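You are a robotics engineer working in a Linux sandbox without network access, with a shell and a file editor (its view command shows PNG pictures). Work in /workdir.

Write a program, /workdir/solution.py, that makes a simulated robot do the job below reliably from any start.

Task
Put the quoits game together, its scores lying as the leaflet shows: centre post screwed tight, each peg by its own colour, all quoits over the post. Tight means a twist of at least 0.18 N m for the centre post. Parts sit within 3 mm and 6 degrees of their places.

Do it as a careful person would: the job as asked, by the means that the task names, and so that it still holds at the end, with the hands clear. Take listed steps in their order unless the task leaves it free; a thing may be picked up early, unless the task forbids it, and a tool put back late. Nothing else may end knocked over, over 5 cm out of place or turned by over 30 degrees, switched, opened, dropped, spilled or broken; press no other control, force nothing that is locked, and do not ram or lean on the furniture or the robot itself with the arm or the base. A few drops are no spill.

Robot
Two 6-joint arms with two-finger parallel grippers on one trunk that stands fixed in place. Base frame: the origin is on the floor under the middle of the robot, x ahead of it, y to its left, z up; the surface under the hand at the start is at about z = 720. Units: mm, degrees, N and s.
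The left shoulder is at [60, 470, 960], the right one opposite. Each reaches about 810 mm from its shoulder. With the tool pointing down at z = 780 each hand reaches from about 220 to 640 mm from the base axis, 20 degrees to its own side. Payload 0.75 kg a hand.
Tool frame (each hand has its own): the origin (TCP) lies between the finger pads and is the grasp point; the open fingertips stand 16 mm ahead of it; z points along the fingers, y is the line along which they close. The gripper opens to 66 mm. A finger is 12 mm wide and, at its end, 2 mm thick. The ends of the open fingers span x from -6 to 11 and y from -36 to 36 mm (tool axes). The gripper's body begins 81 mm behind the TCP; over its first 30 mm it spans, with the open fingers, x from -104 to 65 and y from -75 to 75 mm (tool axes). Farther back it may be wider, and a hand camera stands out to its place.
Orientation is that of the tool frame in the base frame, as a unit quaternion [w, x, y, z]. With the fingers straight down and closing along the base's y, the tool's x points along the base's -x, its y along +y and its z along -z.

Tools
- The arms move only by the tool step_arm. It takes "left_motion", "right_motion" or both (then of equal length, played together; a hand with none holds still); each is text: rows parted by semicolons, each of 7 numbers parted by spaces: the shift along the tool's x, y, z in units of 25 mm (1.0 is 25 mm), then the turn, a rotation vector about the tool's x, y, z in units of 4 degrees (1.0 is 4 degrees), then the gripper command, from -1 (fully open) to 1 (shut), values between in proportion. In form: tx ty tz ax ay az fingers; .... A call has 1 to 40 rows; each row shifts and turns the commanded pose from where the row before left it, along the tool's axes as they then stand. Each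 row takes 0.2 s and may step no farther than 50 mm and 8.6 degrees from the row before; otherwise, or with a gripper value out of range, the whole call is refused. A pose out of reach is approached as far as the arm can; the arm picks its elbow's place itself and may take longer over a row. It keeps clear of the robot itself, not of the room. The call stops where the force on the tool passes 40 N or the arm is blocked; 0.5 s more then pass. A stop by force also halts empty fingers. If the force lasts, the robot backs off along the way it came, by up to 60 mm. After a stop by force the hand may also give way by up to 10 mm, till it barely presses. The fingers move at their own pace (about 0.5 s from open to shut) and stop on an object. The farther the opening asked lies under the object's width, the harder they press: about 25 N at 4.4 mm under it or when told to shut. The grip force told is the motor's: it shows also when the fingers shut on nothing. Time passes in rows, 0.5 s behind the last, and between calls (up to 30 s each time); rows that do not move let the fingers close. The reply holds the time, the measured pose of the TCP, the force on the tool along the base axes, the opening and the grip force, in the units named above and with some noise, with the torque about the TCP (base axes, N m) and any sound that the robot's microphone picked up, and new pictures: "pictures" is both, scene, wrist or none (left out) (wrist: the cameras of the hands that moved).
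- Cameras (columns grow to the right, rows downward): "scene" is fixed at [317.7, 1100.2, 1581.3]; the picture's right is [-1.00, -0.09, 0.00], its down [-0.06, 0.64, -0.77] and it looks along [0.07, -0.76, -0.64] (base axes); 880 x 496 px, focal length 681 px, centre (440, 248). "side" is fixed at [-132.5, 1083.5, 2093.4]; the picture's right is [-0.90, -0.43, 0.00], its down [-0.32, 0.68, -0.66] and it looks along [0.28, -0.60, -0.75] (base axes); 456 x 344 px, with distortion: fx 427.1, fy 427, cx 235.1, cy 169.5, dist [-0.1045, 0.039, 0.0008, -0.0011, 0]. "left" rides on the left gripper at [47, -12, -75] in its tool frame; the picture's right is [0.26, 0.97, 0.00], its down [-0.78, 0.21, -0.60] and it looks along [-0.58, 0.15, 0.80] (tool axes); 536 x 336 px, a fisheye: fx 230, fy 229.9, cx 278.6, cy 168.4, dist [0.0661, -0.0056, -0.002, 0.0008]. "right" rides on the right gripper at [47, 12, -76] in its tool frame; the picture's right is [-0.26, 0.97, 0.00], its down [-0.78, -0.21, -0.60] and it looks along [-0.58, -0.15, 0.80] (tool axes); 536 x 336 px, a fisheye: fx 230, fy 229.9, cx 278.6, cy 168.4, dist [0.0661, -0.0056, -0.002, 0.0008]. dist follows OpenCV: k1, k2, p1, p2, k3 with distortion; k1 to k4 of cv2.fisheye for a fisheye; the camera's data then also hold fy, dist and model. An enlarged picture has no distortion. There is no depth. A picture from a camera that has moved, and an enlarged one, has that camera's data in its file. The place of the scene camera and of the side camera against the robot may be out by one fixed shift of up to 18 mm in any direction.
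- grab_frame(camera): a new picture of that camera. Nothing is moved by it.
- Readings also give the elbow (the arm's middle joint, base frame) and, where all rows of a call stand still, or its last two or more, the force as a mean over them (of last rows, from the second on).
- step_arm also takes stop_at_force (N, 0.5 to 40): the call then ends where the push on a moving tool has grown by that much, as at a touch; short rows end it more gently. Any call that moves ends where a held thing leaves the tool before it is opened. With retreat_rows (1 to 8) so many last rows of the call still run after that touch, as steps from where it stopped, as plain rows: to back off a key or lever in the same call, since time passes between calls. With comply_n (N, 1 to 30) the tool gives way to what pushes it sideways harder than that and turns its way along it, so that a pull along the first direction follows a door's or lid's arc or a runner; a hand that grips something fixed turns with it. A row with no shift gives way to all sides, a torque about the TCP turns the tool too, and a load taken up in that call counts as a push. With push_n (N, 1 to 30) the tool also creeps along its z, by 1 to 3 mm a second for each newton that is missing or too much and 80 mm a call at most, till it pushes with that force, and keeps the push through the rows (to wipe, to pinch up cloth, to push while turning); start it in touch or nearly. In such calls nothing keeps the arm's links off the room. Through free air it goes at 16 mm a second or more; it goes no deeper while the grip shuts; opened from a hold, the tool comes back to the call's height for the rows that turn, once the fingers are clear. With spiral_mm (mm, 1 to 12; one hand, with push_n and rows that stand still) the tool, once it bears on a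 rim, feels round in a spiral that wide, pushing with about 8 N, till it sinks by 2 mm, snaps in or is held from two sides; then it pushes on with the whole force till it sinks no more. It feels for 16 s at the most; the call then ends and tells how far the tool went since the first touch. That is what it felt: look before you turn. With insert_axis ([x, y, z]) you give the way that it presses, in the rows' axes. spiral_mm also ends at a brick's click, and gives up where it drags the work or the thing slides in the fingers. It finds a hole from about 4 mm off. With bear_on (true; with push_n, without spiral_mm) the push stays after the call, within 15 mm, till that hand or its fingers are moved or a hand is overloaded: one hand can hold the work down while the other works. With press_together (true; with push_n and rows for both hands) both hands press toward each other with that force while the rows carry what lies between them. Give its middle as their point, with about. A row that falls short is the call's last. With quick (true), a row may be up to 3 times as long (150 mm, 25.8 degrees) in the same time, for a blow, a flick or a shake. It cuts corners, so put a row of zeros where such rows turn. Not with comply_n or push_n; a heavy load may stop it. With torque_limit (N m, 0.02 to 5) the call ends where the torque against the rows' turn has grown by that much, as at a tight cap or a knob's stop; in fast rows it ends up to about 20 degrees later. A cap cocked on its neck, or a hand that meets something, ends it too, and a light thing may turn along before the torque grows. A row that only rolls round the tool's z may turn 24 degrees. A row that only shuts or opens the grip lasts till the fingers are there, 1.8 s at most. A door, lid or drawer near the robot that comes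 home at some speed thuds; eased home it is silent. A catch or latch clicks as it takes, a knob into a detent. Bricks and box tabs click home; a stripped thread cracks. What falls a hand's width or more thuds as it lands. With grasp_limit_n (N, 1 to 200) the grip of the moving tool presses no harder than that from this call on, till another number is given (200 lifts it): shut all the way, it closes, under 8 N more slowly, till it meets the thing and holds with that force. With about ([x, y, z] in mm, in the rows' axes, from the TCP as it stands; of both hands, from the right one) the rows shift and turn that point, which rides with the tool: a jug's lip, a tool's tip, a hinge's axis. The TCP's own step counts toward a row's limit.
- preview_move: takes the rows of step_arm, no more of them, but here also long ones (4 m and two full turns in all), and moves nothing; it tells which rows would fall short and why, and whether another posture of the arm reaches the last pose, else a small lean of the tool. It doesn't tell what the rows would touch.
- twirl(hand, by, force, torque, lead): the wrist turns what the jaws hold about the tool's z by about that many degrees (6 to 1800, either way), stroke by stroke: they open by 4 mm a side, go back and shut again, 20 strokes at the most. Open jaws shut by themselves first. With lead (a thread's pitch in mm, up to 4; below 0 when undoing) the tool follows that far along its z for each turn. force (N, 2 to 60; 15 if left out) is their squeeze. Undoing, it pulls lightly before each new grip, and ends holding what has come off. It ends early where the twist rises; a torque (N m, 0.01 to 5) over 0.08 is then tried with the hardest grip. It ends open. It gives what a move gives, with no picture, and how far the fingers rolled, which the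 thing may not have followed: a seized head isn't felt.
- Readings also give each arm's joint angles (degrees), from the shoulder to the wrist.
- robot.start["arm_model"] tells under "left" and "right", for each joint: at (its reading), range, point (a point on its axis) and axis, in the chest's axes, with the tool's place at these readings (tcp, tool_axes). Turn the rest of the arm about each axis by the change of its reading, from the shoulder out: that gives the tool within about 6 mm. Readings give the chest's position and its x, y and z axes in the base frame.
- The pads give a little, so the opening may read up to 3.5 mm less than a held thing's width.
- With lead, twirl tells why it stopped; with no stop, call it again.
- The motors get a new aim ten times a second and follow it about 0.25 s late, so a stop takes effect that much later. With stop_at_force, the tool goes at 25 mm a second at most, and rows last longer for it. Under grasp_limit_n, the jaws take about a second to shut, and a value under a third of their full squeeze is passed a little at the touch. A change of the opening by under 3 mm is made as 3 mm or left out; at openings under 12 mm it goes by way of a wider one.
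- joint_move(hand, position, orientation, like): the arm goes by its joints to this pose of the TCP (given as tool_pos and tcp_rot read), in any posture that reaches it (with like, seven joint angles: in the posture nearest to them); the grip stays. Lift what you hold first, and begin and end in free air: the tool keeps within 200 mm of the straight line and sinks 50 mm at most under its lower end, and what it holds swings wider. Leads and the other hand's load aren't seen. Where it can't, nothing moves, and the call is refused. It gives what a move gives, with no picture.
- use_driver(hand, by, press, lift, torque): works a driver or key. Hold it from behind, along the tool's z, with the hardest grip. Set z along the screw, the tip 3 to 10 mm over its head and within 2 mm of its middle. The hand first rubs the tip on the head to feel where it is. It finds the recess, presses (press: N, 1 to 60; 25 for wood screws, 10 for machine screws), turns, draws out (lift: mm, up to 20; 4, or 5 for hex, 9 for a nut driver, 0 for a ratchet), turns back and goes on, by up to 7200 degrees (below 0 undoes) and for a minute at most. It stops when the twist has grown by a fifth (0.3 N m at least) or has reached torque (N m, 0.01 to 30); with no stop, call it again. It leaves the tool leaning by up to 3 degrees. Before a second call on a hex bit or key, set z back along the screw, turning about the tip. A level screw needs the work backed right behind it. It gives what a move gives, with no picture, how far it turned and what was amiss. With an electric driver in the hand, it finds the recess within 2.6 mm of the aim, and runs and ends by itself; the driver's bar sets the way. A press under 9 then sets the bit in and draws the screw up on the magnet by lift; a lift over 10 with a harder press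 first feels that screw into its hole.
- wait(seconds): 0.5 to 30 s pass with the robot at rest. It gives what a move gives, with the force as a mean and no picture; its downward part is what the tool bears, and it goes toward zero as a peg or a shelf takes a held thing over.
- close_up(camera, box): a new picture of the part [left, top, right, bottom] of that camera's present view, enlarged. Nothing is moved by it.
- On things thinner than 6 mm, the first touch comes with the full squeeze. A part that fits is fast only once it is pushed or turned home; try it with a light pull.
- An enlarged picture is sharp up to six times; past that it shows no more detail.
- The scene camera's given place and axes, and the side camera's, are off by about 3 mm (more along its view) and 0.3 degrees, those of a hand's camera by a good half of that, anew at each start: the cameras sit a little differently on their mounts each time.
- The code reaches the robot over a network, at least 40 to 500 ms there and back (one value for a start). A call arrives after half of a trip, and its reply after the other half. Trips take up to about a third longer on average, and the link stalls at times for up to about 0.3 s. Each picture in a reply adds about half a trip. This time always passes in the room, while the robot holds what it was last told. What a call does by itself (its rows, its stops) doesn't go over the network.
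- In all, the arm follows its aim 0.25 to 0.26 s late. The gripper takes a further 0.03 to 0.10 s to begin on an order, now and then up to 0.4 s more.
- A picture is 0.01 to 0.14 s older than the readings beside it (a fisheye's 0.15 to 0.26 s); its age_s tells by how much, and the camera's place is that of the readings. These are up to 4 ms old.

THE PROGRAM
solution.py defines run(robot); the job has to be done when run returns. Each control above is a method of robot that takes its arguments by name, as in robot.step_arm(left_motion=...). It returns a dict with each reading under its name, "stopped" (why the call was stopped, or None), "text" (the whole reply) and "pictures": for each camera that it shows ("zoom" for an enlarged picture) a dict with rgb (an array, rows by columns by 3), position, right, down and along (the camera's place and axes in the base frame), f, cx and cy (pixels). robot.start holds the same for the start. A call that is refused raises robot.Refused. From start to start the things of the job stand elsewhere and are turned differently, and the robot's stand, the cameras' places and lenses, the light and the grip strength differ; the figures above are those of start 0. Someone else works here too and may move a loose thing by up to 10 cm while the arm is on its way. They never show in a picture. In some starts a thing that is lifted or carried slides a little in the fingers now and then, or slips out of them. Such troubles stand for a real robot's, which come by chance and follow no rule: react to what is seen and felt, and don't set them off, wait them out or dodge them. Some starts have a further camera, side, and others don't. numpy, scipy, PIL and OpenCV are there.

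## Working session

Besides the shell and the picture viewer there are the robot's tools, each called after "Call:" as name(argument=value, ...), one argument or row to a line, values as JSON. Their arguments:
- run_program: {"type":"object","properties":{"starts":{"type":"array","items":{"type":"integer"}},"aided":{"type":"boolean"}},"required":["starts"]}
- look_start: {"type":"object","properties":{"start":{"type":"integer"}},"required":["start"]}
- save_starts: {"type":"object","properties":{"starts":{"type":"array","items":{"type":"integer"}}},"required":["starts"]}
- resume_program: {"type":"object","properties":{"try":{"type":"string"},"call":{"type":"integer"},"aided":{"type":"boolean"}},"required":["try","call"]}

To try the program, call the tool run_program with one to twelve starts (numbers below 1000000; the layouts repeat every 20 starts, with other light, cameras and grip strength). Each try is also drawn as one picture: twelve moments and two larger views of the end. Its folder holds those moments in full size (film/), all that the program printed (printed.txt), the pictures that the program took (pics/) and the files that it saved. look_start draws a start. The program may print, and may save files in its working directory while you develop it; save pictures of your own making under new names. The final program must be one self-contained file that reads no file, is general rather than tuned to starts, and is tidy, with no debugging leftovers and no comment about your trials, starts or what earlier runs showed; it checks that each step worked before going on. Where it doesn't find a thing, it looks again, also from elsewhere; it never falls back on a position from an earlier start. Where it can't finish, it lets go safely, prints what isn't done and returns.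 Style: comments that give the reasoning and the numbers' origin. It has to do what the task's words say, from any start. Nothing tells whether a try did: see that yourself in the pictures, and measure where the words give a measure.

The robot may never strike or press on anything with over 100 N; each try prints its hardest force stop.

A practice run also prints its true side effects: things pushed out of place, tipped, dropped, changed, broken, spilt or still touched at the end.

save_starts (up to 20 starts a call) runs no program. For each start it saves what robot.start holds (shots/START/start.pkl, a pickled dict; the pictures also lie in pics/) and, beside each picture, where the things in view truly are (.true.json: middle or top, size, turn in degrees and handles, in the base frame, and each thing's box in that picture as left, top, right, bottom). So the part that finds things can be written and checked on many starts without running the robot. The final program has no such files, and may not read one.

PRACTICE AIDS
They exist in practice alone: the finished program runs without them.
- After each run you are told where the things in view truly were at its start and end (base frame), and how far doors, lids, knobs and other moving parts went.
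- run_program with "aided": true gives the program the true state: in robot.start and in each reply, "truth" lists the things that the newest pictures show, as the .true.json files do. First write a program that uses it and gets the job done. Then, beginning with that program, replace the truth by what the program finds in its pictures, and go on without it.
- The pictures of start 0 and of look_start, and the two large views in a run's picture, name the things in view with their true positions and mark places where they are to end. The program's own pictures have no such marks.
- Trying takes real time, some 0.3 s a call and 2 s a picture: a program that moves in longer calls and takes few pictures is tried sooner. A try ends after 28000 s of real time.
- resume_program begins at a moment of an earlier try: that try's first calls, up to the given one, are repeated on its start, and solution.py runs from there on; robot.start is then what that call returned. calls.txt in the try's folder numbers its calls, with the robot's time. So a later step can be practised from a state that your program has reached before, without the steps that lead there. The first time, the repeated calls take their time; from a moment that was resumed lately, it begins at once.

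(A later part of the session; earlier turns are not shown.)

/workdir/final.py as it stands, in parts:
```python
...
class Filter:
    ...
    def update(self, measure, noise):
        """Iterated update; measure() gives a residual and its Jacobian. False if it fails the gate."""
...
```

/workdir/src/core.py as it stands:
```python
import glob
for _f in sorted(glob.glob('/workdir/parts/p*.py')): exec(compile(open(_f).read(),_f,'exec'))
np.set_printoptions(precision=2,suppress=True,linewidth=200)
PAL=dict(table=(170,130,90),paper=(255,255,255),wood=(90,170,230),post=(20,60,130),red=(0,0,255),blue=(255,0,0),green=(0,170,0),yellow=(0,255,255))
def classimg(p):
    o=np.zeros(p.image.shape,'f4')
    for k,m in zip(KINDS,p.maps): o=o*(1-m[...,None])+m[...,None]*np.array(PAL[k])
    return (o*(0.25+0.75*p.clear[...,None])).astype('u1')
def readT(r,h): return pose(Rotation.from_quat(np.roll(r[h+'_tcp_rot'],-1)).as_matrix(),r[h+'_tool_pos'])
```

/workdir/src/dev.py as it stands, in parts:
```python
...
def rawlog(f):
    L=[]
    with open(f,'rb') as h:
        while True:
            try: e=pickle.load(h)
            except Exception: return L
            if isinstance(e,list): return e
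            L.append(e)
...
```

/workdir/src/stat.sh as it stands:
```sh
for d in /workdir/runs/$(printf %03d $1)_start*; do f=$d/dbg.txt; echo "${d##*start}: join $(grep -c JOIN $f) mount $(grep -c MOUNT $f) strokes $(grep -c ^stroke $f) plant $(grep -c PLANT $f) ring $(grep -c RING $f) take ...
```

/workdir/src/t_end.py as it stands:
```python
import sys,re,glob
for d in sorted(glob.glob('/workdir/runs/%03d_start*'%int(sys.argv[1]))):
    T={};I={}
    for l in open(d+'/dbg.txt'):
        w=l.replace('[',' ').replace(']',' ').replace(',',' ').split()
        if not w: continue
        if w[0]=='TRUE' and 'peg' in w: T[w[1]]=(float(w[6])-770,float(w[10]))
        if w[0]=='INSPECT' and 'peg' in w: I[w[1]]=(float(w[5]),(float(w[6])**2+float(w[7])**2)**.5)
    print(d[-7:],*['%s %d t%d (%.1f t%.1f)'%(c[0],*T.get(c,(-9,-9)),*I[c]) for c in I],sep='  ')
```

Call:
run_program(
  starts=[60,61,62,63,64,66,67,68,69,70,71,72],
  aided=true,
)

```text
start 60: the program ran to its end; ended at 1572 s after 728 calls; force stops 0; side effects: none; picture: runs/044_start60/film.png
truly, at the start (base frame, mm): lower cross bar middle [369.0, 209.0, 739.0], turned 39.0 degrees; upper cross bar middle [477.0, -68.0, 732.0], turned 92.0 degrees; red quoit peg middle [531.0, 349.0, 772.0], turned -91.0 degrees; blue quoit peg middle [532.0, 453.0, 772.0], turned -91.0 degrees; green quoit peg middle [530.0, 297.0, 772.0], turned -91.0 degrees; yellow quoit peg middle [531.0, 401.0, 772.0], turned -91.0 degrees; rope quoit middle [300.0, -295.0, 727.0], turned -121.0 degrees; rope quoit middle [420.0, -275.0, 727.0], turned -90.0 degrees; rope quoit middle [560.0, -363.0, 727.0], turned 111.0 degrees; centre post middle [328.0, 406.0, 733.0], turned 123.0 degrees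; leaflet middle [765.0, 44.0, 853.0], turned -103.0 degrees
truly, at the end (base frame, mm): lower cross bar middle [413.0, 204.0, 739.0], turned -180.0 degrees; upper cross bar middle [413.0, 204.0, 732.0], turned -88.0 degrees; red quoit peg middle [531.0, 205.0, 770.0], turned 60.0 degrees; blue quoit peg middle [295.0, 203.0, 770.0], turned 57.0 degrees; green quoit peg middle [415.0, 86.0, 770.0], turned 149.0 degrees; yellow quoit peg middle [409.0, 322.0, 770.0], turned -16.0 degrees; rope quoit middle [413.0, 202.0, 751.0], turned 46.0 degrees; rope quoit middle [415.0, 201.0, 765.0], turned -89.0 degrees; rope quoit middle [414.0, 201.0, 779.0], turned 112.0 degrees; centre post middle [413.0, 204.0, 795.0], turned -111.0 degrees
upper bar: the left arm stopped: stopped in row 7 (left hand): the held thing left the tool; the commanded pose is now the measured one
quoit 3: the quoit 3 is not where it was
The post took a twist of about 0.30 N m.
The game is put together.

start 61: the program ran to its end; ended at 1369 s after 673 calls; force stops 0; side effects: none; picture: runs/044_start61/film.png
truly, at the start (base frame, mm): lower cross bar middle [373.0, 15.0, 739.0], turned -63.0 degrees; upper cross bar middle [534.0, -20.0, 732.0], turned -87.0 degrees; red quoit peg middle [462.0, 355.0, 772.0], turned -87.0 degrees; blue quoit peg middle [457.0, 459.0, 772.0], turned -87.0 degrees; green quoit peg middle [465.0, 304.0, 772.0], turned -87.0 degrees; yellow quoit peg middle [459.0, 407.0, 772.0], turned -87.0 degrees; rope quoit middle [354.0, -358.0, 727.0], turned -113.0 degrees; rope quoit middle [478.0, -234.0, 727.0], turned 104.0 degrees; rope quoit middle [656.0, -194.0, 727.0], turned 22.0 degrees; centre post middle [299.0,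 205.0, 733.0], turned -168.0 degrees; leaflet middle [721.0, 146.0, 853.0], turned -86.0 degrees
truly, at the end (base frame, mm): lower cross bar middle [364.0, 69.0, 739.0], turned -53.0 degrees; upper cross bar middle [363.0, 69.0, 732.0], turned 38.0 degrees; red quoit peg middle [292.0, 163.0, 770.0], turned -155.0 degrees; blue quoit peg middle [435.0, -24.0, 770.0], turned -65.0 degrees; green quoit peg middle [457.0, 142.0, 770.0], turned 160.0 degrees; yellow quoit peg middle [270.0, -3.0, 770.0], turned -51.0 degrees; rope quoit middle [363.0, 69.0, 751.0], turned -164.0 degrees; rope quoit middle [364.0, 71.0, 765.0], turned -160.0 degrees; rope quoit middle [363.0, 69.0, 779.0], turned 59.0 degrees; centre post middle [364.0, 69.0, 795.0], turned -168.0 degrees
The post took a twist of about 0.26 N m.
The game is put together.

start 62: the program ran to its end; ended at 1119 s after 558 calls; force stops 0; side effects: none; picture: runs/044_start62/film.png
truly, at the start (base frame, mm): lower cross bar middle [362.0, 70.0, 739.0], turned -100.0 degrees; upper cross bar middle [583.0, 70.0, 732.0], turned -83.0 degrees; red quoit peg middle [539.0, 367.0, 772.0], turned -90.0 degrees; blue quoit peg middle [540.0, 471.0, 772.0], turned -90.0 degrees; green quoit peg middle [539.0, 315.0, 772.0], turned -90.0 degrees; yellow quoit peg middle [540.0, 419.0, 772.0], turned -90.0 degrees; rope quoit middle [319.0, -220.0, 727.0], turned 108.0 degrees; rope quoit middle [483.0, -191.0, 727.0], turned 55.0 degrees; rope quoit middle [636.0, -292.0, 727.0], turned 161.0 degrees; centre post middle [330.0, 311.0, 733.0], turned -77.0 degrees
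truly, at the end (base frame, mm): lower cross bar middle [346.0, 86.0, 739.0], turned -46.0 degrees; upper cross bar middle [347.0, 86.0, 732.0], turned 44.0 degrees; red quoit peg middle [264.0, 170.0, 770.0], turned 29.0 degrees; blue quoit peg middle [429.0, 1.0, 770.0], turned -124.0 degrees; green quoit peg middle [431.0, 168.0, 770.0], turned -32.0 degrees; yellow quoit peg middle [262.0, 3.0, 770.0], turned -75.0 degrees; rope quoit middle [347.0, 83.0, 751.0], turned -147.0 degrees; rope quoit middle [346.0, 85.0, 765.0], turned 23.0 degrees; rope quoit middle [347.0, 86.0, 779.0], turned 175.0 degrees; centre post middle [346.0, 86.0, 795.0], turned 60.0 degrees
The post took a twist of about 0.30 N m.
The game is put together.

start 63: the program ran to its end; ended at 1221 s after 591 calls; force stops 0; side effects: none; picture: runs/044_start63/film.png
truly, at the start (base frame, mm): lower cross bar middle [519.0, 17.0, 739.0], turned 9.0 degrees; upper cross bar middle [552.0, -201.0, 732.0], turned -2.0 degrees; red quoit peg middle [531.0, 310.0, 772.0], turned -89.0 degrees; blue quoit peg middle [529.0, 414.0, 772.0], turned -89.0 degrees; green quoit peg middle [532.0, 258.0, 772.0], turned -89.0 degrees; yellow quoit peg middle [530.0, 362.0, 772.0], turned -89.0 degrees; rope quoit middle [324.0, -359.0, 727.0], turned 163.0 degrees; rope quoit middle [504.0, -323.0, 727.0], turned 147.0 degrees; rope quoit middle [692.0, -387.0, 727.0], turned -97.0 degrees; centre post middle [384.0, 137.0, 733.0], turned 51.0 degrees
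truly, at the end (base frame, mm): lower cross bar middle [354.0, 82.0, 739.0], turned -47.0 degrees; upper cross bar middle [355.0, 82.0, 732.0], turned 43.0 degrees; red quoit peg middle [273.0, 168.0, 770.0], turned 40.0 degrees; blue quoit peg middle [435.0, -4.0, 770.0], turned -123.0 degrees; green quoit peg middle [440.0, 163.0, 770.0], turned -35.0 degrees; yellow quoit peg middle [269.0, 1.0, 770.0], turned 132.0 degrees; rope quoit middle [354.0, 81.0, 751.0], turned 87.0 degrees; rope quoit middle [354.0, 83.0, 765.0], turned 116.0 degrees; rope quoit middle [354.0, 80.0, 779.0], turned -39.0 degrees; centre post middle [354.0, 82.0, 795.0], turned -73.0 degrees
The post took a twist of about 0.36 N m.
The game is put together.

start 64: the program ran to its end; ended at 1273 s after 579 calls; force stops 0; side effects: none; picture: runs/044_start64/film.png
truly, at the start (base frame, mm): lower cross bar middle [347.0, 73.0, 739.0], turned -169.0 degrees; upper cross bar middle [354.0, -65.0, 732.0], turned 8.0 degrees; red quoit peg middle [350.0, 436.0, 772.0], turned -83.0 degrees; blue quoit peg middle [338.0, 539.0, 772.0], turned -83.0 degrees; green quoit peg middle [356.0, 384.0, 772.0], turned -83.0 degrees; yellow quoit peg middle [344.0, 487.0, 772.0], turned -83.0 degrees; rope quoit middle [225.0, -282.0, 727.0], turned -31.0 degrees; rope quoit middle [352.0, -216.0, 727.0], turned -42.0 degrees; rope quoit middle [651.0, -110.0, 727.0], turned -34.0 degrees; centre post middle [267.0, 270.0, 733.0], turned -44.0 degrees; leaflet middle [626.0, 228.0, 853.0], turned -84.0 degrees
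truly, at the end (base frame, mm): lower cross bar middle [350.0, 105.0, 739.0], turned 134.0 degrees; upper cross bar middle [350.0, 105.0, 732.0], turned -135.0 degrees; red quoit peg middle [432.0, 20.0, 770.0], turned -145.0 degrees; blue quoit peg middle [268.0, 189.0, 770.0], turned -117.0 degrees; green quoit peg middle [266.0, 22.0, 770.0], turned 143.0 degrees; yellow quoit peg middle [433.0, 188.0, 770.0], turned -38.0 degrees; rope quoit middle [350.0, 104.0, 751.0], turned -152.0 degrees; rope quoit middle [338.0, 106.0, 765.0], turned -32.0 degrees; rope quoit middle [350.0, 104.0, 779.0], turned 8.0 degrees; centre post middle [350.0, 105.0, 795.0], turned 88.0 degrees
The post took a twist of about 0.31 N m.
The game is put together.

start 66: the program ran to its end; ended at 1047 s after 524 calls; force stops 0; side effects: none; picture: runs/044_start66/film.png
truly, at the start (base frame, mm): lower cross bar middle [383.0, 53.0, 739.0], turned 39.0 degrees; upper cross bar middle [419.0, -133.0, 732.0], turned 23.0 degrees; red quoit peg middle [458.0, 265.0, 772.0], turned -86.0 degrees; blue quoit peg middle [452.0, 369.0, 772.0], turned -86.0 degrees; green quoit peg middle [461.0, 213.0, 772.0], turned -86.0 degrees; yellow quoit peg middle [455.0, 317.0, 772.0], turned -86.0 degrees; rope quoit middle [298.0, -322.0, 727.0], turned -102.0 degrees; rope quoit middle [435.0, -350.0, 727.0], turned -40.0 degrees; rope quoit middle [716.0, -301.0, 727.0], turned 42.0 degrees; centre post middle [357.0, 279.0, 733.0], turned 11.0 degrees
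truly, at the end (base frame, mm): lower cross bar middle [380.0, 58.0, 739.0], turned 37.0 degrees; upper cross bar middle [380.0, 58.0, 732.0], turned 128.0 degrees; red quoit peg middle [286.0, -13.0, 770.0], turned 10.0 degrees; blue quoit peg middle [474.0, 129.0, 770.0], turned -139.0 degrees; green quoit peg middle [307.0, 151.0, 770.0], turned -19.0 degrees; yellow quoit peg middle [452.0, -35.0, 770.0], turned -177.0 degrees; rope quoit middle [380.0, 59.0, 751.0], turned 159.0 degrees; rope quoit middle [381.0, 57.0, 765.0], turned -64.0 degrees; rope quoit middle [380.0, 58.0, 779.0], turned 124.0 degrees; centre post middle [380.0, 58.0, 795.0], turned 89.0 degrees
quoit 2: the quoit 2 is not where it was
The post took a twist of about 0.31 N m.
The game is put together.

start 67: the program ran to its end; ended at 1680 s after 783 calls; force stops 0; side effects: none; picture: runs/044_start67/film.png
truly, at the start (base frame, mm): lower cross bar middle [322.0, 168.0, 739.0], turned -7.0 degrees; upper cross bar middle [372.0, -4.0, 732.0], turned 47.0 degrees; red quoit peg middle [436.0, 339.0, 772.0], turned -87.0 degrees; blue quoit peg middle [430.0, 443.0, 772.0], turned -87.0 degrees; green quoit peg middle [438.0, 287.0, 772.0], turned -87.0 degrees; yellow quoit peg middle [433.0, 391.0, 772.0], turned -87.0 degrees; rope quoit middle [254.0, -284.0, 727.0], turned 118.0 degrees; rope quoit middle [410.0, -262.0, 727.0], turned -109.0 degrees; rope quoit middle [697.0, -221.0, 727.0], turned 17.0 degrees; centre post middle [220.0, 328.0, 733.0], turned 85.0 degrees; leaflet middle [655.0, 144.0, 853.0], turned -89.0 degrees
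truly, at the end (base frame, mm): lower cross bar middle [301.0, 130.0, 739.0], turned -152.0 degrees; upper cross bar middle [301.0, 129.0, 732.0], turned -62.0 degrees; red quoit peg middle [405.0, 185.0, 770.0], turned 32.0 degrees; blue quoit peg middle [197.0, 74.0, 770.0], turned 168.0 degrees; green quoit peg middle [357.0, 26.0, 770.0], turned -28.0 degrees; yellow quoit peg middle [246.0, 232.0, 770.0], turned -47.0 degrees; rope quoit middle [302.0, 129.0, 751.0], turned 28.0 degrees; rope quoit middle [303.0, 129.0, 765.0], turned 9.0 degrees; rope quoit middle [302.0, 129.0, 779.0], turned 46.0 degrees; centre post middle [301.0, 130.0, 795.0], turned 79.0 degrees
upper bar: the upper bar is not where it was
centre post: the lower bar is not where it was
blue peg: the lower bar is not where it was
The post took a twist of about 0.29 N m.
The game is put together.

start 68: the program ran to its end; ended at 1262 s after 551 calls; force stops 0; side effects: none; picture: runs/044_start68/film.png
truly, at the start (base frame, mm): lower cross bar middle [453.0, 261.0, 739.0], turned -88.0 degrees; upper cross bar middle [492.0, -28.0, 732.0], turned -9.0 degrees; red quoit peg middle [539.0, 345.0, 772.0], turned -96.0 degrees; blue quoit peg middle [549.0, 448.0, 772.0], turned -96.0 degrees; green quoit peg middle [534.0, 293.0, 772.0], turned -96.0 degrees; yellow quoit peg middle [544.0, 397.0, 772.0], turned -96.0 degrees; rope quoit middle [282.0, -295.0, 727.0], turned -99.0 degrees; rope quoit middle [378.0, -173.0, 727.0], turned -43.0 degrees; rope quoit middle [542.0, -243.0, 727.0], turned -48.0 degrees; centre post middle [338.0, 220.0, 733.0], turned -85.0 degrees
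truly, at the end (base frame, mm): lower cross bar middle [352.0, 87.0, 739.0], turned -46.0 degrees; upper cross bar middle [353.0, 87.0, 732.0], turned 44.0 degrees; red quoit peg middle [270.0, 172.0, 770.0], turned 22.0 degrees; blue quoit peg middle [434.0, 3.0, 770.0], turned -111.0 degrees; green quoit peg middle [437.0, 170.0, 770.0], turned -37.0 degrees; yellow quoit peg middle [268.0, 5.0, 770.0], turned 129.0 degrees; rope quoit middle [351.0, 90.0, 751.0], turned 35.0 degrees; rope quoit middle [351.0, 89.0, 765.0], turned 45.0 degrees; rope quoit middle [353.0, 87.0, 779.0], turned -63.0 degrees; centre post middle [352.0, 87.0, 795.0], turned -91.0 degrees
yellow peg: the lower bar is not where it was
The post took a twist of about 0.33 N m.
The game is put together.

start 69: the program ran to its end; ended at 1297 s after 619 calls; force stops 0; side effects: none; picture: runs/044_start69/film.png
truly, at the start (base frame, mm): lower cross bar middle [426.0, -50.0, 739.0], turned -57.0 degrees; upper cross bar middle [602.0, -104.0, 732.0], turned -89.0 degrees; red quoit peg middle [587.0, 251.0, 772.0], turned -96.0 degrees; blue quoit peg middle [597.0, 354.0, 772.0], turned -96.0 degrees; green quoit peg middle [582.0, 199.0, 772.0], turned -96.0 degrees; yellow quoit peg middle [592.0, 302.0, 772.0], turned -96.0 degrees; rope quoit middle [360.0, -385.0, 727.0], turned 141.0 degrees; rope quoit middle [379.0, -243.0, 727.0], turned -81.0 degrees; rope quoit middle [570.0, -350.0, 727.0], turned 105.0 degrees; centre post middle [454.0, 154.0, 733.0], turned -36.0 degrees
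truly, at the end (base frame, mm): lower cross bar middle [394.0, 246.0, 739.0], turned 47.0 degrees; upper cross bar middle [394.0, 245.0, 732.0], turned 137.0 degrees; red quoit peg middle [314.0, 159.0, 770.0], turned -140.0 degrees; blue quoit peg middle [474.0, 332.0, 770.0], turned -113.0 degrees; green quoit peg middle [307.0, 326.0, 770.0], turned -1.0 degrees; yellow quoit peg middle [480.0, 165.0, 770.0], turned 161.0 degrees; rope quoit middle [393.0, 245.0, 751.0], turned 158.0 degrees; rope quoit middle [395.0, 245.0, 765.0], turned -33.0 degrees; rope quoit middle [396.0, 247.0, 779.0], turned -102.0 degrees; centre post middle [394.0, 246.0, 795.0], turned 72.0 degrees
The post took a twist of about 0.34 N m.
The game is put together.

start 70: the program ran to its end; ended at 1323 s after 583 calls; force stops 0; side effects: none; picture: runs/044_start70/film.png
truly, at the start (base frame, mm): lower cross bar middle [337.0, 77.0, 739.0], turned 88.0 degrees; upper cross bar middle [553.0, -8.0, 732.0], turned -105.0 degrees; red quoit peg middle [537.0, 264.0, 772.0], turned -92.0 degrees; blue quoit peg middle [541.0, 368.0, 772.0], turned -92.0 degrees; green quoit peg middle [535.0, 212.0, 772.0], turned -92.0 degrees; yellow quoit peg middle [539.0, 316.0, 772.0], turned -92.0 degrees; rope quoit middle [377.0, -179.0, 727.0], turned -176.0 degrees; rope quoit middle [361.0, -329.0, 727.0], turned -59.0 degrees; rope quoit middle [523.0, -261.0, 727.0], turned 87.0 degrees; centre post middle [437.0, 181.0, 733.0], turned 144.0 degrees; leaflet middle [776.0, 10.0, 853.0], turned -91.0 degrees
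truly, at the end (base frame, mm): lower cross bar middle [347.0, 109.0, 739.0], turned 132.0 degrees; upper cross bar middle [347.0, 109.0, 732.0], turned -138.0 degrees; red quoit peg middle [426.0, 21.0, 770.0], turned -141.0 degrees; blue quoit peg middle [268.0, 196.0, 770.0], turned 25.0 degrees; green quoit peg middle [260.0, 29.0, 770.0], turned 148.0 degrees; yellow quoit peg middle [434.0, 188.0, 770.0], turned 161.0 degrees; rope quoit middle [348.0, 109.0, 765.0], turned -89.0 degrees; rope quoit middle [347.0, 109.0, 751.0], turned -122.0 degrees; rope quoit middle [348.0, 108.0, 779.0], turned 55.0 degrees; centre post middle [347.0, 109.0, 795.0], turned 111.0 degrees
The post took a twist of about 0.32 N m.
The game is put together.

start 71: the program ran to its end; ended at 1318 s after 692 calls; force stops 0; side effects: none; picture: runs/044_start71/film.png
truly, at the start (base frame, mm): lower cross bar middle [436.0, -31.0, 739.0], turned -93.0 degrees; upper cross bar middle [320.0, 60.0, 732.0], turned 106.0 degrees; red quoit peg middle [559.0, 231.0, 772.0], turned -97.0 degrees; blue quoit peg middle [572.0, 334.0, 772.0], turned -97.0 degrees; green quoit peg middle [553.0, 179.0, 772.0], turned -97.0 degrees; yellow quoit peg middle [565.0, 283.0, 772.0], turned -97.0 degrees; rope quoit middle [298.0, -301.0, 727.0], turned -98.0 degrees; rope quoit middle [441.0, -379.0, 727.0], turned -49.0 degrees; rope quoit middle [552.0, -96.0, 727.0], turned -15.0 degrees; centre post middle [352.0, 264.0, 733.0], turned -53.0 degrees; ant moat middle [538.0, 894.0, 731.0], turned -97.0 degrees
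truly, at the end (base frame, mm): lower cross bar middle [345.0, 84.0, 739.0], turned 42.0 degrees; upper cross bar middle [345.0, 84.0, 732.0], turned 132.0 degrees; red quoit peg middle [257.0, 5.0, 770.0], turned -160.0 degrees; blue quoit peg middle [432.0, 163.0, 770.0], turned -130.0 degrees; green quoit peg middle [265.0, 171.0, 770.0], turned -37.0 degrees; yellow quoit peg middle [424.0, -4.0, 770.0], turned -157.0 degrees; rope quoit middle [343.0, 85.0, 751.0], turned 35.0 degrees; rope quoit middle [343.0, 83.0, 765.0], turned 84.0 degrees; rope quoit middle [342.0, 83.0, 779.0], turned 28.0 degrees; centre post middle [345.0, 84.0, 795.0], turned -82.0 degrees
red peg: the lower bar is not where it was
quoit 2: the quoit 2 is not where it was
The post took a twist of about 0.28 N m.
The game is put together.

start 72: the program ran to its end; ended at 1265 s after 561 calls; force stops 0; side effects: none; picture: runs/044_start72/film.png
truly, at the start (base frame, mm): lower cross bar middle [447.0, 28.0, 739.0], turned -84.0 degrees; upper cross bar middle [507.0, -174.0, 732.0], turned 5.0 degrees; red quoit peg middle [490.0, 323.0, 772.0], turned -85.0 degrees; blue quoit peg middle [482.0, 427.0, 772.0], turned -85.0 degrees; green quoit peg middle [494.0, 272.0, 772.0], turned -85.0 degrees; yellow quoit peg middle [486.0, 375.0, 772.0], turned -85.0 degrees; rope quoit middle [355.0, -401.0, 727.0], turned 86.0 degrees; rope quoit middle [506.0, -289.0, 727.0], turned -72.0 degrees; rope quoit middle [699.0, -355.0, 727.0], turned -119.0 degrees; centre post middle [340.0, 274.0, 733.0], turned 94.0 degrees; leaflet middle [753.0, 94.0, 853.0], turned -88.0 degrees
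truly, at the end (base frame, mm): lower cross bar middle [350.0, 89.0, 739.0], turned -46.0 degrees; upper cross bar middle [350.0, 89.0, 732.0], turned 44.0 degrees; red quoit peg middle [268.0, 174.0, 770.0], turned 19.0 degrees; blue quoit peg middle [432.0, 4.0, 770.0], turned -119.0 degrees; green quoit peg middle [435.0, 172.0, 770.0], turned -12.0 degrees; yellow quoit peg middle [266.0, 7.0, 770.0], turned -58.0 degrees; rope quoit middle [351.0, 88.0, 751.0], turned -125.0 degrees; rope quoit middle [349.0, 89.0, 765.0], turned 32.0 degrees; rope quoit middle [351.0, 89.0, 779.0], turned -76.0 degrees; centre post middle [350.0, 89.0, 795.0], turned 134.0 degrees
upper bar: the lower bar is not where it was
yellow peg: the lower bar is not where it was
The post took a twist of about 0.36 N m.
The game is put together.
```

```bash
cd /workdir; bash src/stat.sh 44; for d in runs/044_start*; do echo "== ${d##*start}"; awk '/^JOIN/{p=1} /^seated upper/{print; p=0} p' $d/dbg.txt | grep -E "JOIN|WIGGLE|   at|seated upper|SETBACK" | cut -c1-120; done; python3 src/t_end.py 44
```

```text
60: join 3 mount 1 strokes 6 plant 4 ring 3 takes 16 errs 274 gates 1 steps 18 51 120 259 312 368 426 489 512 536 599 657 663  TWIST 0.3 TWIST 0.28  ENDS 95 1.0 101 0.77
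END 728 1572.0
61: join 1 mount 1 strokes 6 plant 4 ring 3 takes 12 errs 228 gates 0 steps 18 92 341 401 459 513 578 607 635  TWIST 0.23 TWIST 0.26 TWIST 0.25 TWIST 0.23 TWIST 0.25  ENDS 97 1.0 96 0.76
END 673 1369.3
62: join 2 mount 1 strokes 6 plant 5 ring 3 takes 11 errs 212 gates 0 steps 18 95 229 284 353 408 470 495 523  TWIST 0.27 TWIST 0.3  ENDS 98 0.96 97 0.69
END 558 1119.1
63: join 1 mount 1 strokes 6 plant 4 ring 3 takes 13 errs 224 gates 0 steps 18 100 260 316 375 430 493 523 551  TWIST 0.36 TWIST 0.3  ENDS 96 0.99 99 0.79
ENDS 95 1.0 98 0.82
END 591 1221.4
64: join 2 mount 1 strokes 6 plant 5 ring 3 takes 12 errs 216 gates 1 steps 18 86 231 288 357 416 474 500 528  TWIST 0.31 TWIST 0.31  ENDS 98 1.0 98 0.74
ENDS 93 1.0 96 0.74
END 579 1272.4
66: join 1 mount 1 strokes 6 plant 4 ring 3 takes 11 errs 186 gates 4 steps 18 48 196 253 311 366 427 453 458 486  TWIST 0.28 TWIST 0.31  ENDS 98 1.0 97 0.7
END 524 1046.5
67: join 1 mount 1 strokes 6 plant 5 ring 3 takes 15 errs 272 gates 4 steps 18 22 133 319 416 470 487 534 591 659 687 714 758  TWIST 0.29 TWIST 0.22 TWIST 0.26 TWIST 0.23 TWIST 0.29  ENDS 96 0.99 98 0.78
ENDS 97 1.0 100 0.83
END 783 1680.2
68: join 1 mount 1 strokes 6 plant 6 ring 3 takes 12 errs 192 gates 0 steps 18 90 214 272 329 382 401 408 457 485 512  TWIST 0.33 TWIST 0.3  ENDS 101 1.0 99 0.7
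END 551 1261.3
69: join 1 mount 1 strokes 6 plant 4 ring 3 takes 16 errs 207 gates 0 steps 18 113 227 281 334 387 447 500 556  TWIST 0.34 TWIST 0.34  ENDS 95 0.95 97 0.75
END 619 1296.5
70: join 1 mount 1 strokes 6 plant 4 ring 3 takes 13 errs 220 gates 0 steps 18 101 259 314 367 430 488 517 546  TWIST 0.28 TWIST 0.32  ENDS 98 1.0 96 0.79
ENDS 100 1.0 95 0.74
END 583 1323.0
71: join 1 mount 1 strokes 6 plant 5 ring 3 takes 14 errs 232 gates 1 steps 18 94 349 372 419 473 527 588 618 644 653  TWIST 0.23 TWIST 0.24 TWIST 0.28 TWIST 0.24 TWIST 0.24  ENDS 96 1.0 94 0.7
ENDS 100 1.0 96 0.75
END 692 1318.1
72: join 1 mount 1 strokes 6 plant 9 ring 3 takes 12 errs 199 gates 0 steps 18 22 80 196 250 304 358 374 383 393 400 413 464 494 522  TWIST 0.36 TWIST 0.27  ENDS 97 1.0 100 0.79
END 561 1264.9
== 60
JOIN
   at [ 1.38  1.84 25.16  0.69  1.58 -0.07] [-2.4, 1.9, 4.8] 43.5
JOIN
   at [-2.68 -2.03 25.44  0.29  4.38  0.25] [-5.4, 6.6, 5.3] 43.5
JOIN
   at [ 0.54  0.47 18.15  0.44  1.78  0.08] [-3.9, 4.7, -0.1] 43.3
   at [ 0.68 -0.24 -0.93  0.36  0.08  0.24] [-0.4, -3.0, 8.5] 43.3
seated upper bar [ 0.24 -0.05 -0.05  0.1   0.26  0.25] 0
== 61
JOIN
   at [-0.52  1.22 13.9  -0.39  2.95 -0.22] [-3.0, 8.0, 0.8] 43.8
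   at [-0.66  1.57  1.07  0.07 -0.02 -0.2 ] [-3.9, 9.8, 4.3] 43.8
seated upper bar [ 0.07 -0.04 -0.34  0.02 -0.07 -0.21] 0
== 62
JOIN
   at [ 1.88 -1.24 25.71 -0.59 -3.   -0.01] [-2.1, 6.5, 5.0] 43.4
JOIN
   at [ 0.26  1.02 17.08 -0.06  0.13 -0.11] [-1.8, 4.3, 0.2] 43.4
   at [-0.46  0.19 -0.29 -0.24 -0.35  0.11] [-4.2, 8.4, 5.6] 43.4
seated upper bar [-0.05  0.11 -0.    0.03 -0.28 -0.03] 0
== 63
JOIN
   at [-0.61  0.41 17.34 -0.03 -0.07  0.24] [-0.8, -2.9, -0.4] 43.8
   at [-0.28 -0.06 -0.77  0.06 -0.23  0.12] [-4.0, -7.8, 4.2] 43.8
seated upper bar [-0.03  0.13 -0.44  0.21 -0.23  0.1 ] 0
== 64
JOIN
   at [-2.58 -1.96 24.97 -0.63  0.81 -0.08] [-2.6, -7.7, 4.1] 43.7
JOIN
   at [ 0.95  0.71 17.31 -0.12  0.31 -0.03] [-3.7, -8.6, 0.1] 43.7
   at [ 0.15 -0.14 -0.9  -0.2   0.3  -0.03] [-4.7, -10.4, 3.4] 43.7
seated upper bar [-0.17 -0.19 -0.74  0.02  0.3  -0.02] 0
== 66
JOIN
   at [-0.15 -0.51 18.71 -0.   -0.13  0.05] [-3.5, -4.0, 1.1] 43.8
   at [ 0.27 -2.26 13.48 -1.14 -4.11 -0.34] [-4.9, -7.6, 6.4] 43.8
WIGGLE
   at [-0.41 -1.31 -0.18 -0.03 -0.25 -0.12] [-10.1, -12.9, 4.9] 43.8
seated upper bar [ 0.14 -0.27 -1.33  0.65 -0.12 -0.05] 0
== 67
JOIN
   at [-0.75 -0.18 16.53  0.18  0.41 -0.08] [-7.5, 8.7, 1.1] 43.5
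   at [ 0.02  0.04 -0.73  0.23  0.12 -0.08] [-1.8, 2.3, 4.8] 43.5
seated upper bar [-0.14  0.1  -0.68 -0.03  0.14 -0.09] 0
== 68
JOIN
   at [-0.88 -0.8  16.37  0.11  0.2  -0.03] [-3.3, -6.7, 1.0] 43.7
   at [-0.15 -0.05 -0.8   0.31 -0.32 -0.  ] [-1.9, -5.1, 3.2] 43.7
seated upper bar [ 0.21  0.08 -0.78  0.18 -0.39 -0.01] 0
== 69
JOIN
   at [-0.51 -0.33 17.67 -0.3   0.05 -0.21] [-1.6, 0.7, 0.5] 43.5
   at [-0.53  0.71 -1.1  -0.23 -0.09 -0.22] [-3.6, 4.0, 4.1] 43.5
seated upper bar [-0.17  0.39 -0.78 -0.19 -0.14 -0.22] 0
== 70
JOIN
   at [-0.48 -0.32 19.72 -0.62 -0.19 -0.16] [-1.1, -1.3, 0.7] 43.4
   at [ 0.09 -0.24 -1.18 -0.64 -0.06  0.  ] [-4.7, -10.9, 2.2] 43.4
seated upper bar [-0.12 -0.26 -0.95 -0.11  0.14 -0.01] 0
== 71
JOIN
   at [-0.28  0.03 18.92 -0.17  0.13 -0.07] [-2.4, 2.1, 0.6] 43.5
   at [-0.9   0.24 -1.07 -0.06 -0.13  0.13] [-4.3, 7.5, 2.6] 43.5
seated upper bar [-0.14  0.02 -0.6   0.07 -0.22 -0.05] 0
== 72
JOIN
   at [-0.34 -0.25 15.74  0.29  0.2   0.11] [-2.3, -3.7, 1.2] 43.8
   at [ 0.38 -0.09 10.47  0.24 -2.74  0.12] [-5.5, -11.8, 12.0] 43.8
WIGGLE
   at [-0.26  0.18 -1.13  0.22 -0.25 -0.05] [-3.2, -10.2, 4.4] 43.8
seated upper bar [ 0.16  0.23 -0.9   0.18 -0.35 -0.01] 0
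start60  r 0 t0 (0.0 t0.8)  b 0 t0 (-0.5 t1.6)  g 0 t1 (0.3 t0.2)  y 0 t1 (-3.0 t3.3)
start61  r 0 t0 (0.1 t0.5)  b 0 t0 (0.2 t0.4)  g 0 t0 (0.9 t0.6)  y 0 t0 (-2.4 t0.9)
start62  r 0 t0 (-0.3 t1.1)  b 0 t0 (-0.1 t0.1)  g 0 t0 (-0.2 t0.6)  y 0 t0 (-0.6 t0.9)
start63  r 0 t0 (-0.1 t1.2)  b 0 t0 (0.1 t0.2)  g 0 t1 (0.6 t1.3)  y 0 t0 (-0.3 t0.7)
start64  r 0 t1 (0.6 t0.7)  b 0 t0 (0.0 t0.7)  g 0 t1 (-5.6 t2.9)  y 0 t0 (-0.1 t1.7)
start66  r 0 t0 (-0.9 t0.8)  b 0 t0 (0.6 t0.1)  g 0 t0 (-0.1 t0.3)  y 0 t1 (0.3 t0.1)
start67  r 0 t0 (0.3 t0.6)  b 0 t0 (-0.2 t0.6)  g 0 t0 (0.6 t1.1)  y 0 t3 (-1.4 t3.9)
start68  r 0 t0 (-0.5 t1.4)  b 0 t1 (0.7 t1.0)  g 0 t0 (0.5 t0.5)  y 0 t0 (-3.0 t2.2)
start69  r 0 t0 (0.4 t0.4)  b 0 t0 (0.8 t0.7)  g 0 t0 (-0.3 t0.1)  y 0 t0 (0.2 t0.3)
start70  r 0 t0 (0.3 t0.8)  b 0 t0 (-0.0 t1.0)  g 0 t0 (-3.2 t1.8)  y 0 t0 (-0.2 t2.1)
start71  r 0 t0 (-1.4 t1.9)  b 0 t0 (0.4 t0.7)  g 0 t0 (-2.2 t1.5)  y 0 t0 (0.3 t0.7)
start72  r 0 t0 (0.0 t1.1)  b 0 t0 (0.8 t0.4)  g 0 t0 (0.4 t0.8)  y 0 t0 (-2.6 t2.5)
```

```bash
cd /workdir && cat src/t_end.py; cat src/dev.py | head -80
```

```text
import sys,re,glob
for d in sorted(glob.glob('/workdir/runs/%03d_start*'%int(sys.argv[1]))):
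    T={};I={}
    for l in open(d+'/dbg.txt'):
        w=l.replace('[',' ').replace(']',' ').replace(',',' ').split()
        if not w: continue
        if w[0]=='TRUE' and 'peg' in w: T[w[1]]=(float(w[6])-770,float(w[10]))
        if w[0]=='INSPECT' and 'peg' in w: I[w[1]]=(float(w[5]),(float(w[6])**2+float(w[7])**2)**.5)
    print(d[-7:],*['%s %d t%d (%.1f t%.1f)'%(c[0],*T.get(c,(-9,-9)),*I[c]) for c in I],sep='  ')
# development hooks: overlays, logs
import sys; sys.path.insert(0,'/workdir/src')
import core, pickle, os, time
from core import *
def overlay(W,view,S=1.5):
    p=view.picture; im=cv2.resize(p.image[...,::-1].astype('u1'),None,fx=S,fy=S,interpolation=cv2.INTER_CUBIC)
    for t in W.things:
        if t.known:
            M=inv(view.camera.pose)@t.pose; pts=t.shape.edges(inv(M)[:3,3])[0]; px=p.project(apply(M,pts)); v=view.visibility(t,M)(pts,px)
            for u in px[v]: cv2.circle(im,tuple(((u+.5)*S).astype(int)),0,(0,0,255) if t.misses else (255,0,255),-1)
    return im
class Rec:
    """wraps the robot, records calls and replies"""
    def __init__(s,robot):
        s.r=robot; s.start=robot.start; s.Refused=robot.Refused; s.truth=robot.start.get('truth'); s.n=0; s.clock=0
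        s.f=None if isinstance(robot,Replay) else open('log.pkl','wb'); s.put('start',{},robot.start)
    def put(s,name,k,r):
        if not s.f: return
        if isinstance(r,dict): r=dict(r,pictures={c:dict(p,rgb=cv2.imencode('.png',p['rgb'])[1].tobytes()) for c,p in (r.get('pictures') or {}).items()})
        pickle.dump((name,k,r),s.f); s.f.flush()
    def __getattr__(s,name):
        def f(**k):
            s.n+=1
            try: r=getattr(s.r,name)(**k)
            except s.Refused as e: s.put(name,k,('refused',str(e))); raise
            s.put(name,k,r); s.truth=r.get('truth') or s.truth; s.clock=r.get('clock',0) or s.clock
            snd=[l for l in r.get('text','').split('\n') if 'sound' in l or 'heard' in l or 'microphone' in l]
            if snd: dbg('SOUND',s.n,*snd)
            return r
        return f
    def save(s): pass
def rawlog(f):
    L=[]
    with open(f,'rb') as h:
        while True:
            try: e=pickle.load(h)
            except Exception: return L
            if isinstance(e,list): return e
            L.append(e)
def loadlog(f):
    L=rawlog(f)
    for _,_,r in L:
        if isinstance(r,dict):
            for p in (r.get('pictures') or {}).values(): p['rgb']=cv2.imdecode(np.frombuffer(p['rgb'],'u1'),1)
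    return L
class Replay:
    class Refused(Exception): pass
    class End(BaseException): pass
    def __init__(s,f): s.log=loadlog(f); s.start=s.log[0][2]; s.n=0
    def __getattr__(s,name):
        def f(**k):
            s.n+=1
            if s.n>=len(s.log) or s.log[s.n][0]!=name: print('replay ends at',s.n,name); raise Replay.End()
            r=s.log[s.n][2]
            if isinstance(r,tuple): raise s.Refused(r[1])
            return r
        return f
LOG=None; SHOTS=True
def dbg(*a):
    global LOG
    if LOG is None: LOG=open('dbg.txt','w')
    if a[0]=='PEGS':
        P=[u for u in a[1].robot.truth or () if 'peg' in u['name'] and np.linalg.norm((u['centre']-a[1].pose[:3,3])[:2])<25]
        for u in P: dbg('      TRUE',u['name'],u['centre'],'yaw',u['yaw'],'tilt',u['tilt'])
        return
    if a[0]=='TRUTH': return tr(a[1].robot,*a[2:])
    if a[0]=='STEP':
        J=a[2]; save_ck(J); a=('STEP',a[1],'call',J.robot.n,'clock',J.robot.__dict__.get('clock'))
    print(*[round(float(x),2) if isinstance(x,(float,np.floating)) else x for x in a],file=LOG); LOG.flush()
core.dbg=dbg
_look=Arm.look; _track=World.track; _search=World.search; _fit=View.fit; _absorb=World.absorb
notes=[]; last={}
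def fit(s,t,M,sp):
    f=_fit(s,t,M,sp); last['f']=f; last['gate']=''; return f
def absorb(s,t,c,f):
    r=_absorb(s,t,c,f); last['gate']='' if r else 'GATE'; return r
def nm(t): return t.name[:3] if t.name[0]!='q' else 'q'+t.name[-1]
def track(s,t,v):
    last['f']=None; r=_track(s,t,v); f=last['f']
    if f and f.in_view>=24: notes.append('%s:%d/%.2f%s%s'%(nm(t),f.in_view,f.quality,last['gate'],{True:'',False:'!',None:'?'}[r]))
```

View /workdir/runs/044_start60/film.png

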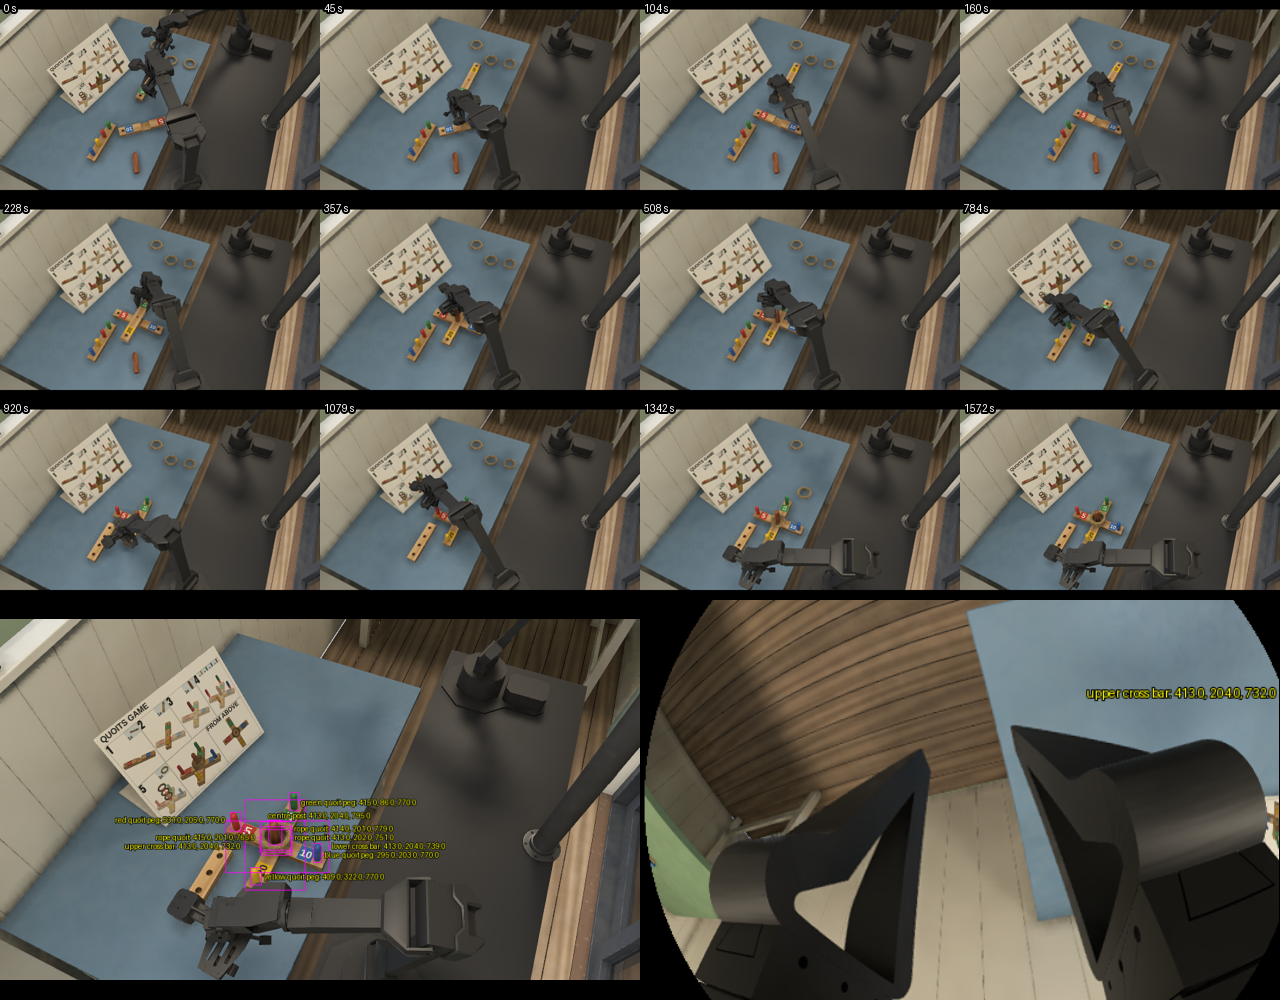

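```bash
cd /workdir && cat > src/t_sq.py <<'EOF'
import sys,glob; sys.path.insert(0,'/workdir/src')
import pickle, numpy as np
from dev import rawlog
for run in sys.argv[1:]:
  for d in sorted(glob.glob('/workdir/runs/%03d_start*'%int(run))):
    L=rawlog(d+'/log.pkl'); T={}; ys=[]
    for _,_,r in L:
        if isinstance(r,dict) and r.get('truth'):
            now={u['name']:u for u in r['truth']}; T.update(now)
            if 'lower cross bar' in now and 'upper cross bar' in now:
                a,b=now['lower cross bar'],now['upper cross bar']
                if np.linalg.norm(np.subtract(a['centre'],b['centre']))<8.5: ys.append((b['yaw']-a['yaw']-90+180)%360-180)
    P={c:np.array(T[c+' quoit peg']['centre'][:2]) for c in ('red','blue','green','yellow')}
    x=P['blue']-P['red']; y=P['green']-P['yellow']; ang=np.degrees(np.arctan2(x[0]*y[1]-x[1]*y[0],x@y))-90
    c=(P['blue']+P['red'])/2; x/=np.linalg.norm(x); n=np.array([-x[1],x[0]])
    k=len(ys)//6
    print(d[-11:],'%.2f'%ang,'off g %.1f y %.1f'%(np.linalg.norm(P['green']-c-118*n),np.linalg.norm(P['yellow']-c+118*n)),[round(float(np.mean(ys[i*k:(i+1)*k])),1) for i in range(6)])
EOF
python3 src/t_sq.py 37 40 44
```

```text
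037_start27 0.34 off g 0.1 y 1.4 [0.0, 0.3, 0.5, 0.0, 0.7, 1.0]
037_start40 1.00 off g 2.2 y 2.0 [0.0, 0.8, 1.0, 1.0, 1.0, 1.0]
037_start41 0.00 off g 0.2 y 0.2 [0.0, 0.0, 0.0, 0.0, 0.0, 0.0]
037_start42 -0.28 off g 0.6 y 0.6 [0.4, 0.3, 0.0, -0.0, 0.0, 0.0]
037_start43 0.69 off g 1.6 y 1.6 [0.0, 0.1, 0.6, 0.9, 0.0, 0.0]
037_start45 0.24 off g 0.5 y 1.1 [0.0, 0.1, 0.0, 0.0, 0.0, 0.0]
037_start46 0.53 off g 0.7 y 1.6 [0.0, 0.7, 0.9, 1.0, 1.0, 1.0]
037_start48 -0.16 off g 0.7 y 0.5 [-0.6, 0.0, 0.1, 0.0, 0.0, 0.0]
037_start53 -0.17 off g 0.8 y 1.5 [0.0, 0.2, -0.0, 0.0, 0.0, 0.0]
037_start56 0.34 off g 1.4 y 0.2 [0.0, 0.2, 0.0, 0.3, 0.5, 0.0]
037_start57 0.14 off g 0.7 y 0.8 [0.0, -0.1, 0.0, 0.0, 0.0, 0.0]
037_start59 1.03 off g 2.1 y 2.1 [0.0, 0.3, 1.0, 0.9, 1.0, 1.0]
040_start44 0.68 off g 1.4 y 1.4 [0.0, 0.6, 1.0, 1.0, 1.0, 1.0]
040_start47 0.00 off g 0.5 y 1.0 [0.0, 0.0, 0.6, 0.0, 0.0, 0.0]
040_start49 0.00 off g 0.8 y 0.8 [0.0, 0.1, 0.0, 0.0, 0.0, 0.0]
040_start50 0.00 off g 0.2 y 0.2 [0.0, 0.5, 0.0, -0.0, 0.0, 0.0]
040_start51 0.52 off g 0.7 y 1.5 [0.0, 0.0, 0.0, 0.0, 0.0, 0.0]
040_start52 0.51 off g 1.4 y 0.8 [0.0, 0.4, 0.1, 0.1, 0.3, 0.0]
040_start54 0.18 off g 1.1 y 0.1 [1.0, 1.0, 0.9, 0.2, 0.0, 0.0]
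040_start55 0.98 off g 2.1 y 2.1 [0.0, 0.5, 1.0, 1.0, 1.0, 1.0]
040_start58 1.21 off g 2.9 y 2.1 [0.0, 0.5, 1.0, 1.0, 1.0, 1.0]
040_start65 0.00 off g 0.5 y 0.5 [0.0, 0.1, 0.0, 0.0, 0.0, 0.0]
040_start68 0.00 off g 0.6 y 0.9 [0.0, 0.0, 0.0, 0.0, 0.5, 1.0]
040_start79 0.00 off g 0.5 y 0.9 [0.0, 0.0, 0.0, 0.2, 0.0, 0.0]
044_start60 0.97 off g 1.0 y 3.0 [0.5, 0.9, 1.0, 1.2, 1.3, 2.0]
044_start61 0.38 off g 0.9 y 0.9 [0.0, 0.6, 0.1, 0.5, 0.3, 1.0]
044_start62 0.00 off g 0.1 y 0.1 [0.0, -0.0, 0.0, 0.0, 0.0, 0.0]
044_start63 0.17 off g 0.1 y 0.9 [0.0, 0.0, 0.0, 0.0, 0.0, 0.0]
044_start64 0.69 off g 0.8 y 2.1 [0.0, 0.5, 1.0, 1.1, 1.0, 1.0]
044_start66 0.87 off g 2.2 y 1.5 [-0.9, 0.5, 1.0, 1.0, 1.0, 1.0]
044_start67 0.23 off g 0.7 y 1.7 [0.0, 0.0, 0.0, 0.0, 0.0, 0.0]
044_start68 0.17 off g 0.5 y 0.8 [0.0, 0.0, 0.1, 0.4, 0.3, 0.0]
044_start69 -0.18 off g 0.5 y 0.7 [0.0, 0.0, 0.0, 0.0, 0.0, 0.0]
044_start70 0.34 off g 0.7 y 0.7 [0.0, 0.2, 0.9, 0.0, 0.0, 0.0]
044_start71 0.18 off g 0.7 y 0.6 [0.0, 0.1, 0.4, 0.0, 0.0, 0.0]
044_start72 0.34 off g 1.1 y 0.9 [0.0, 0.5, 0.0, 0.0, 0.0, 0.0]
```

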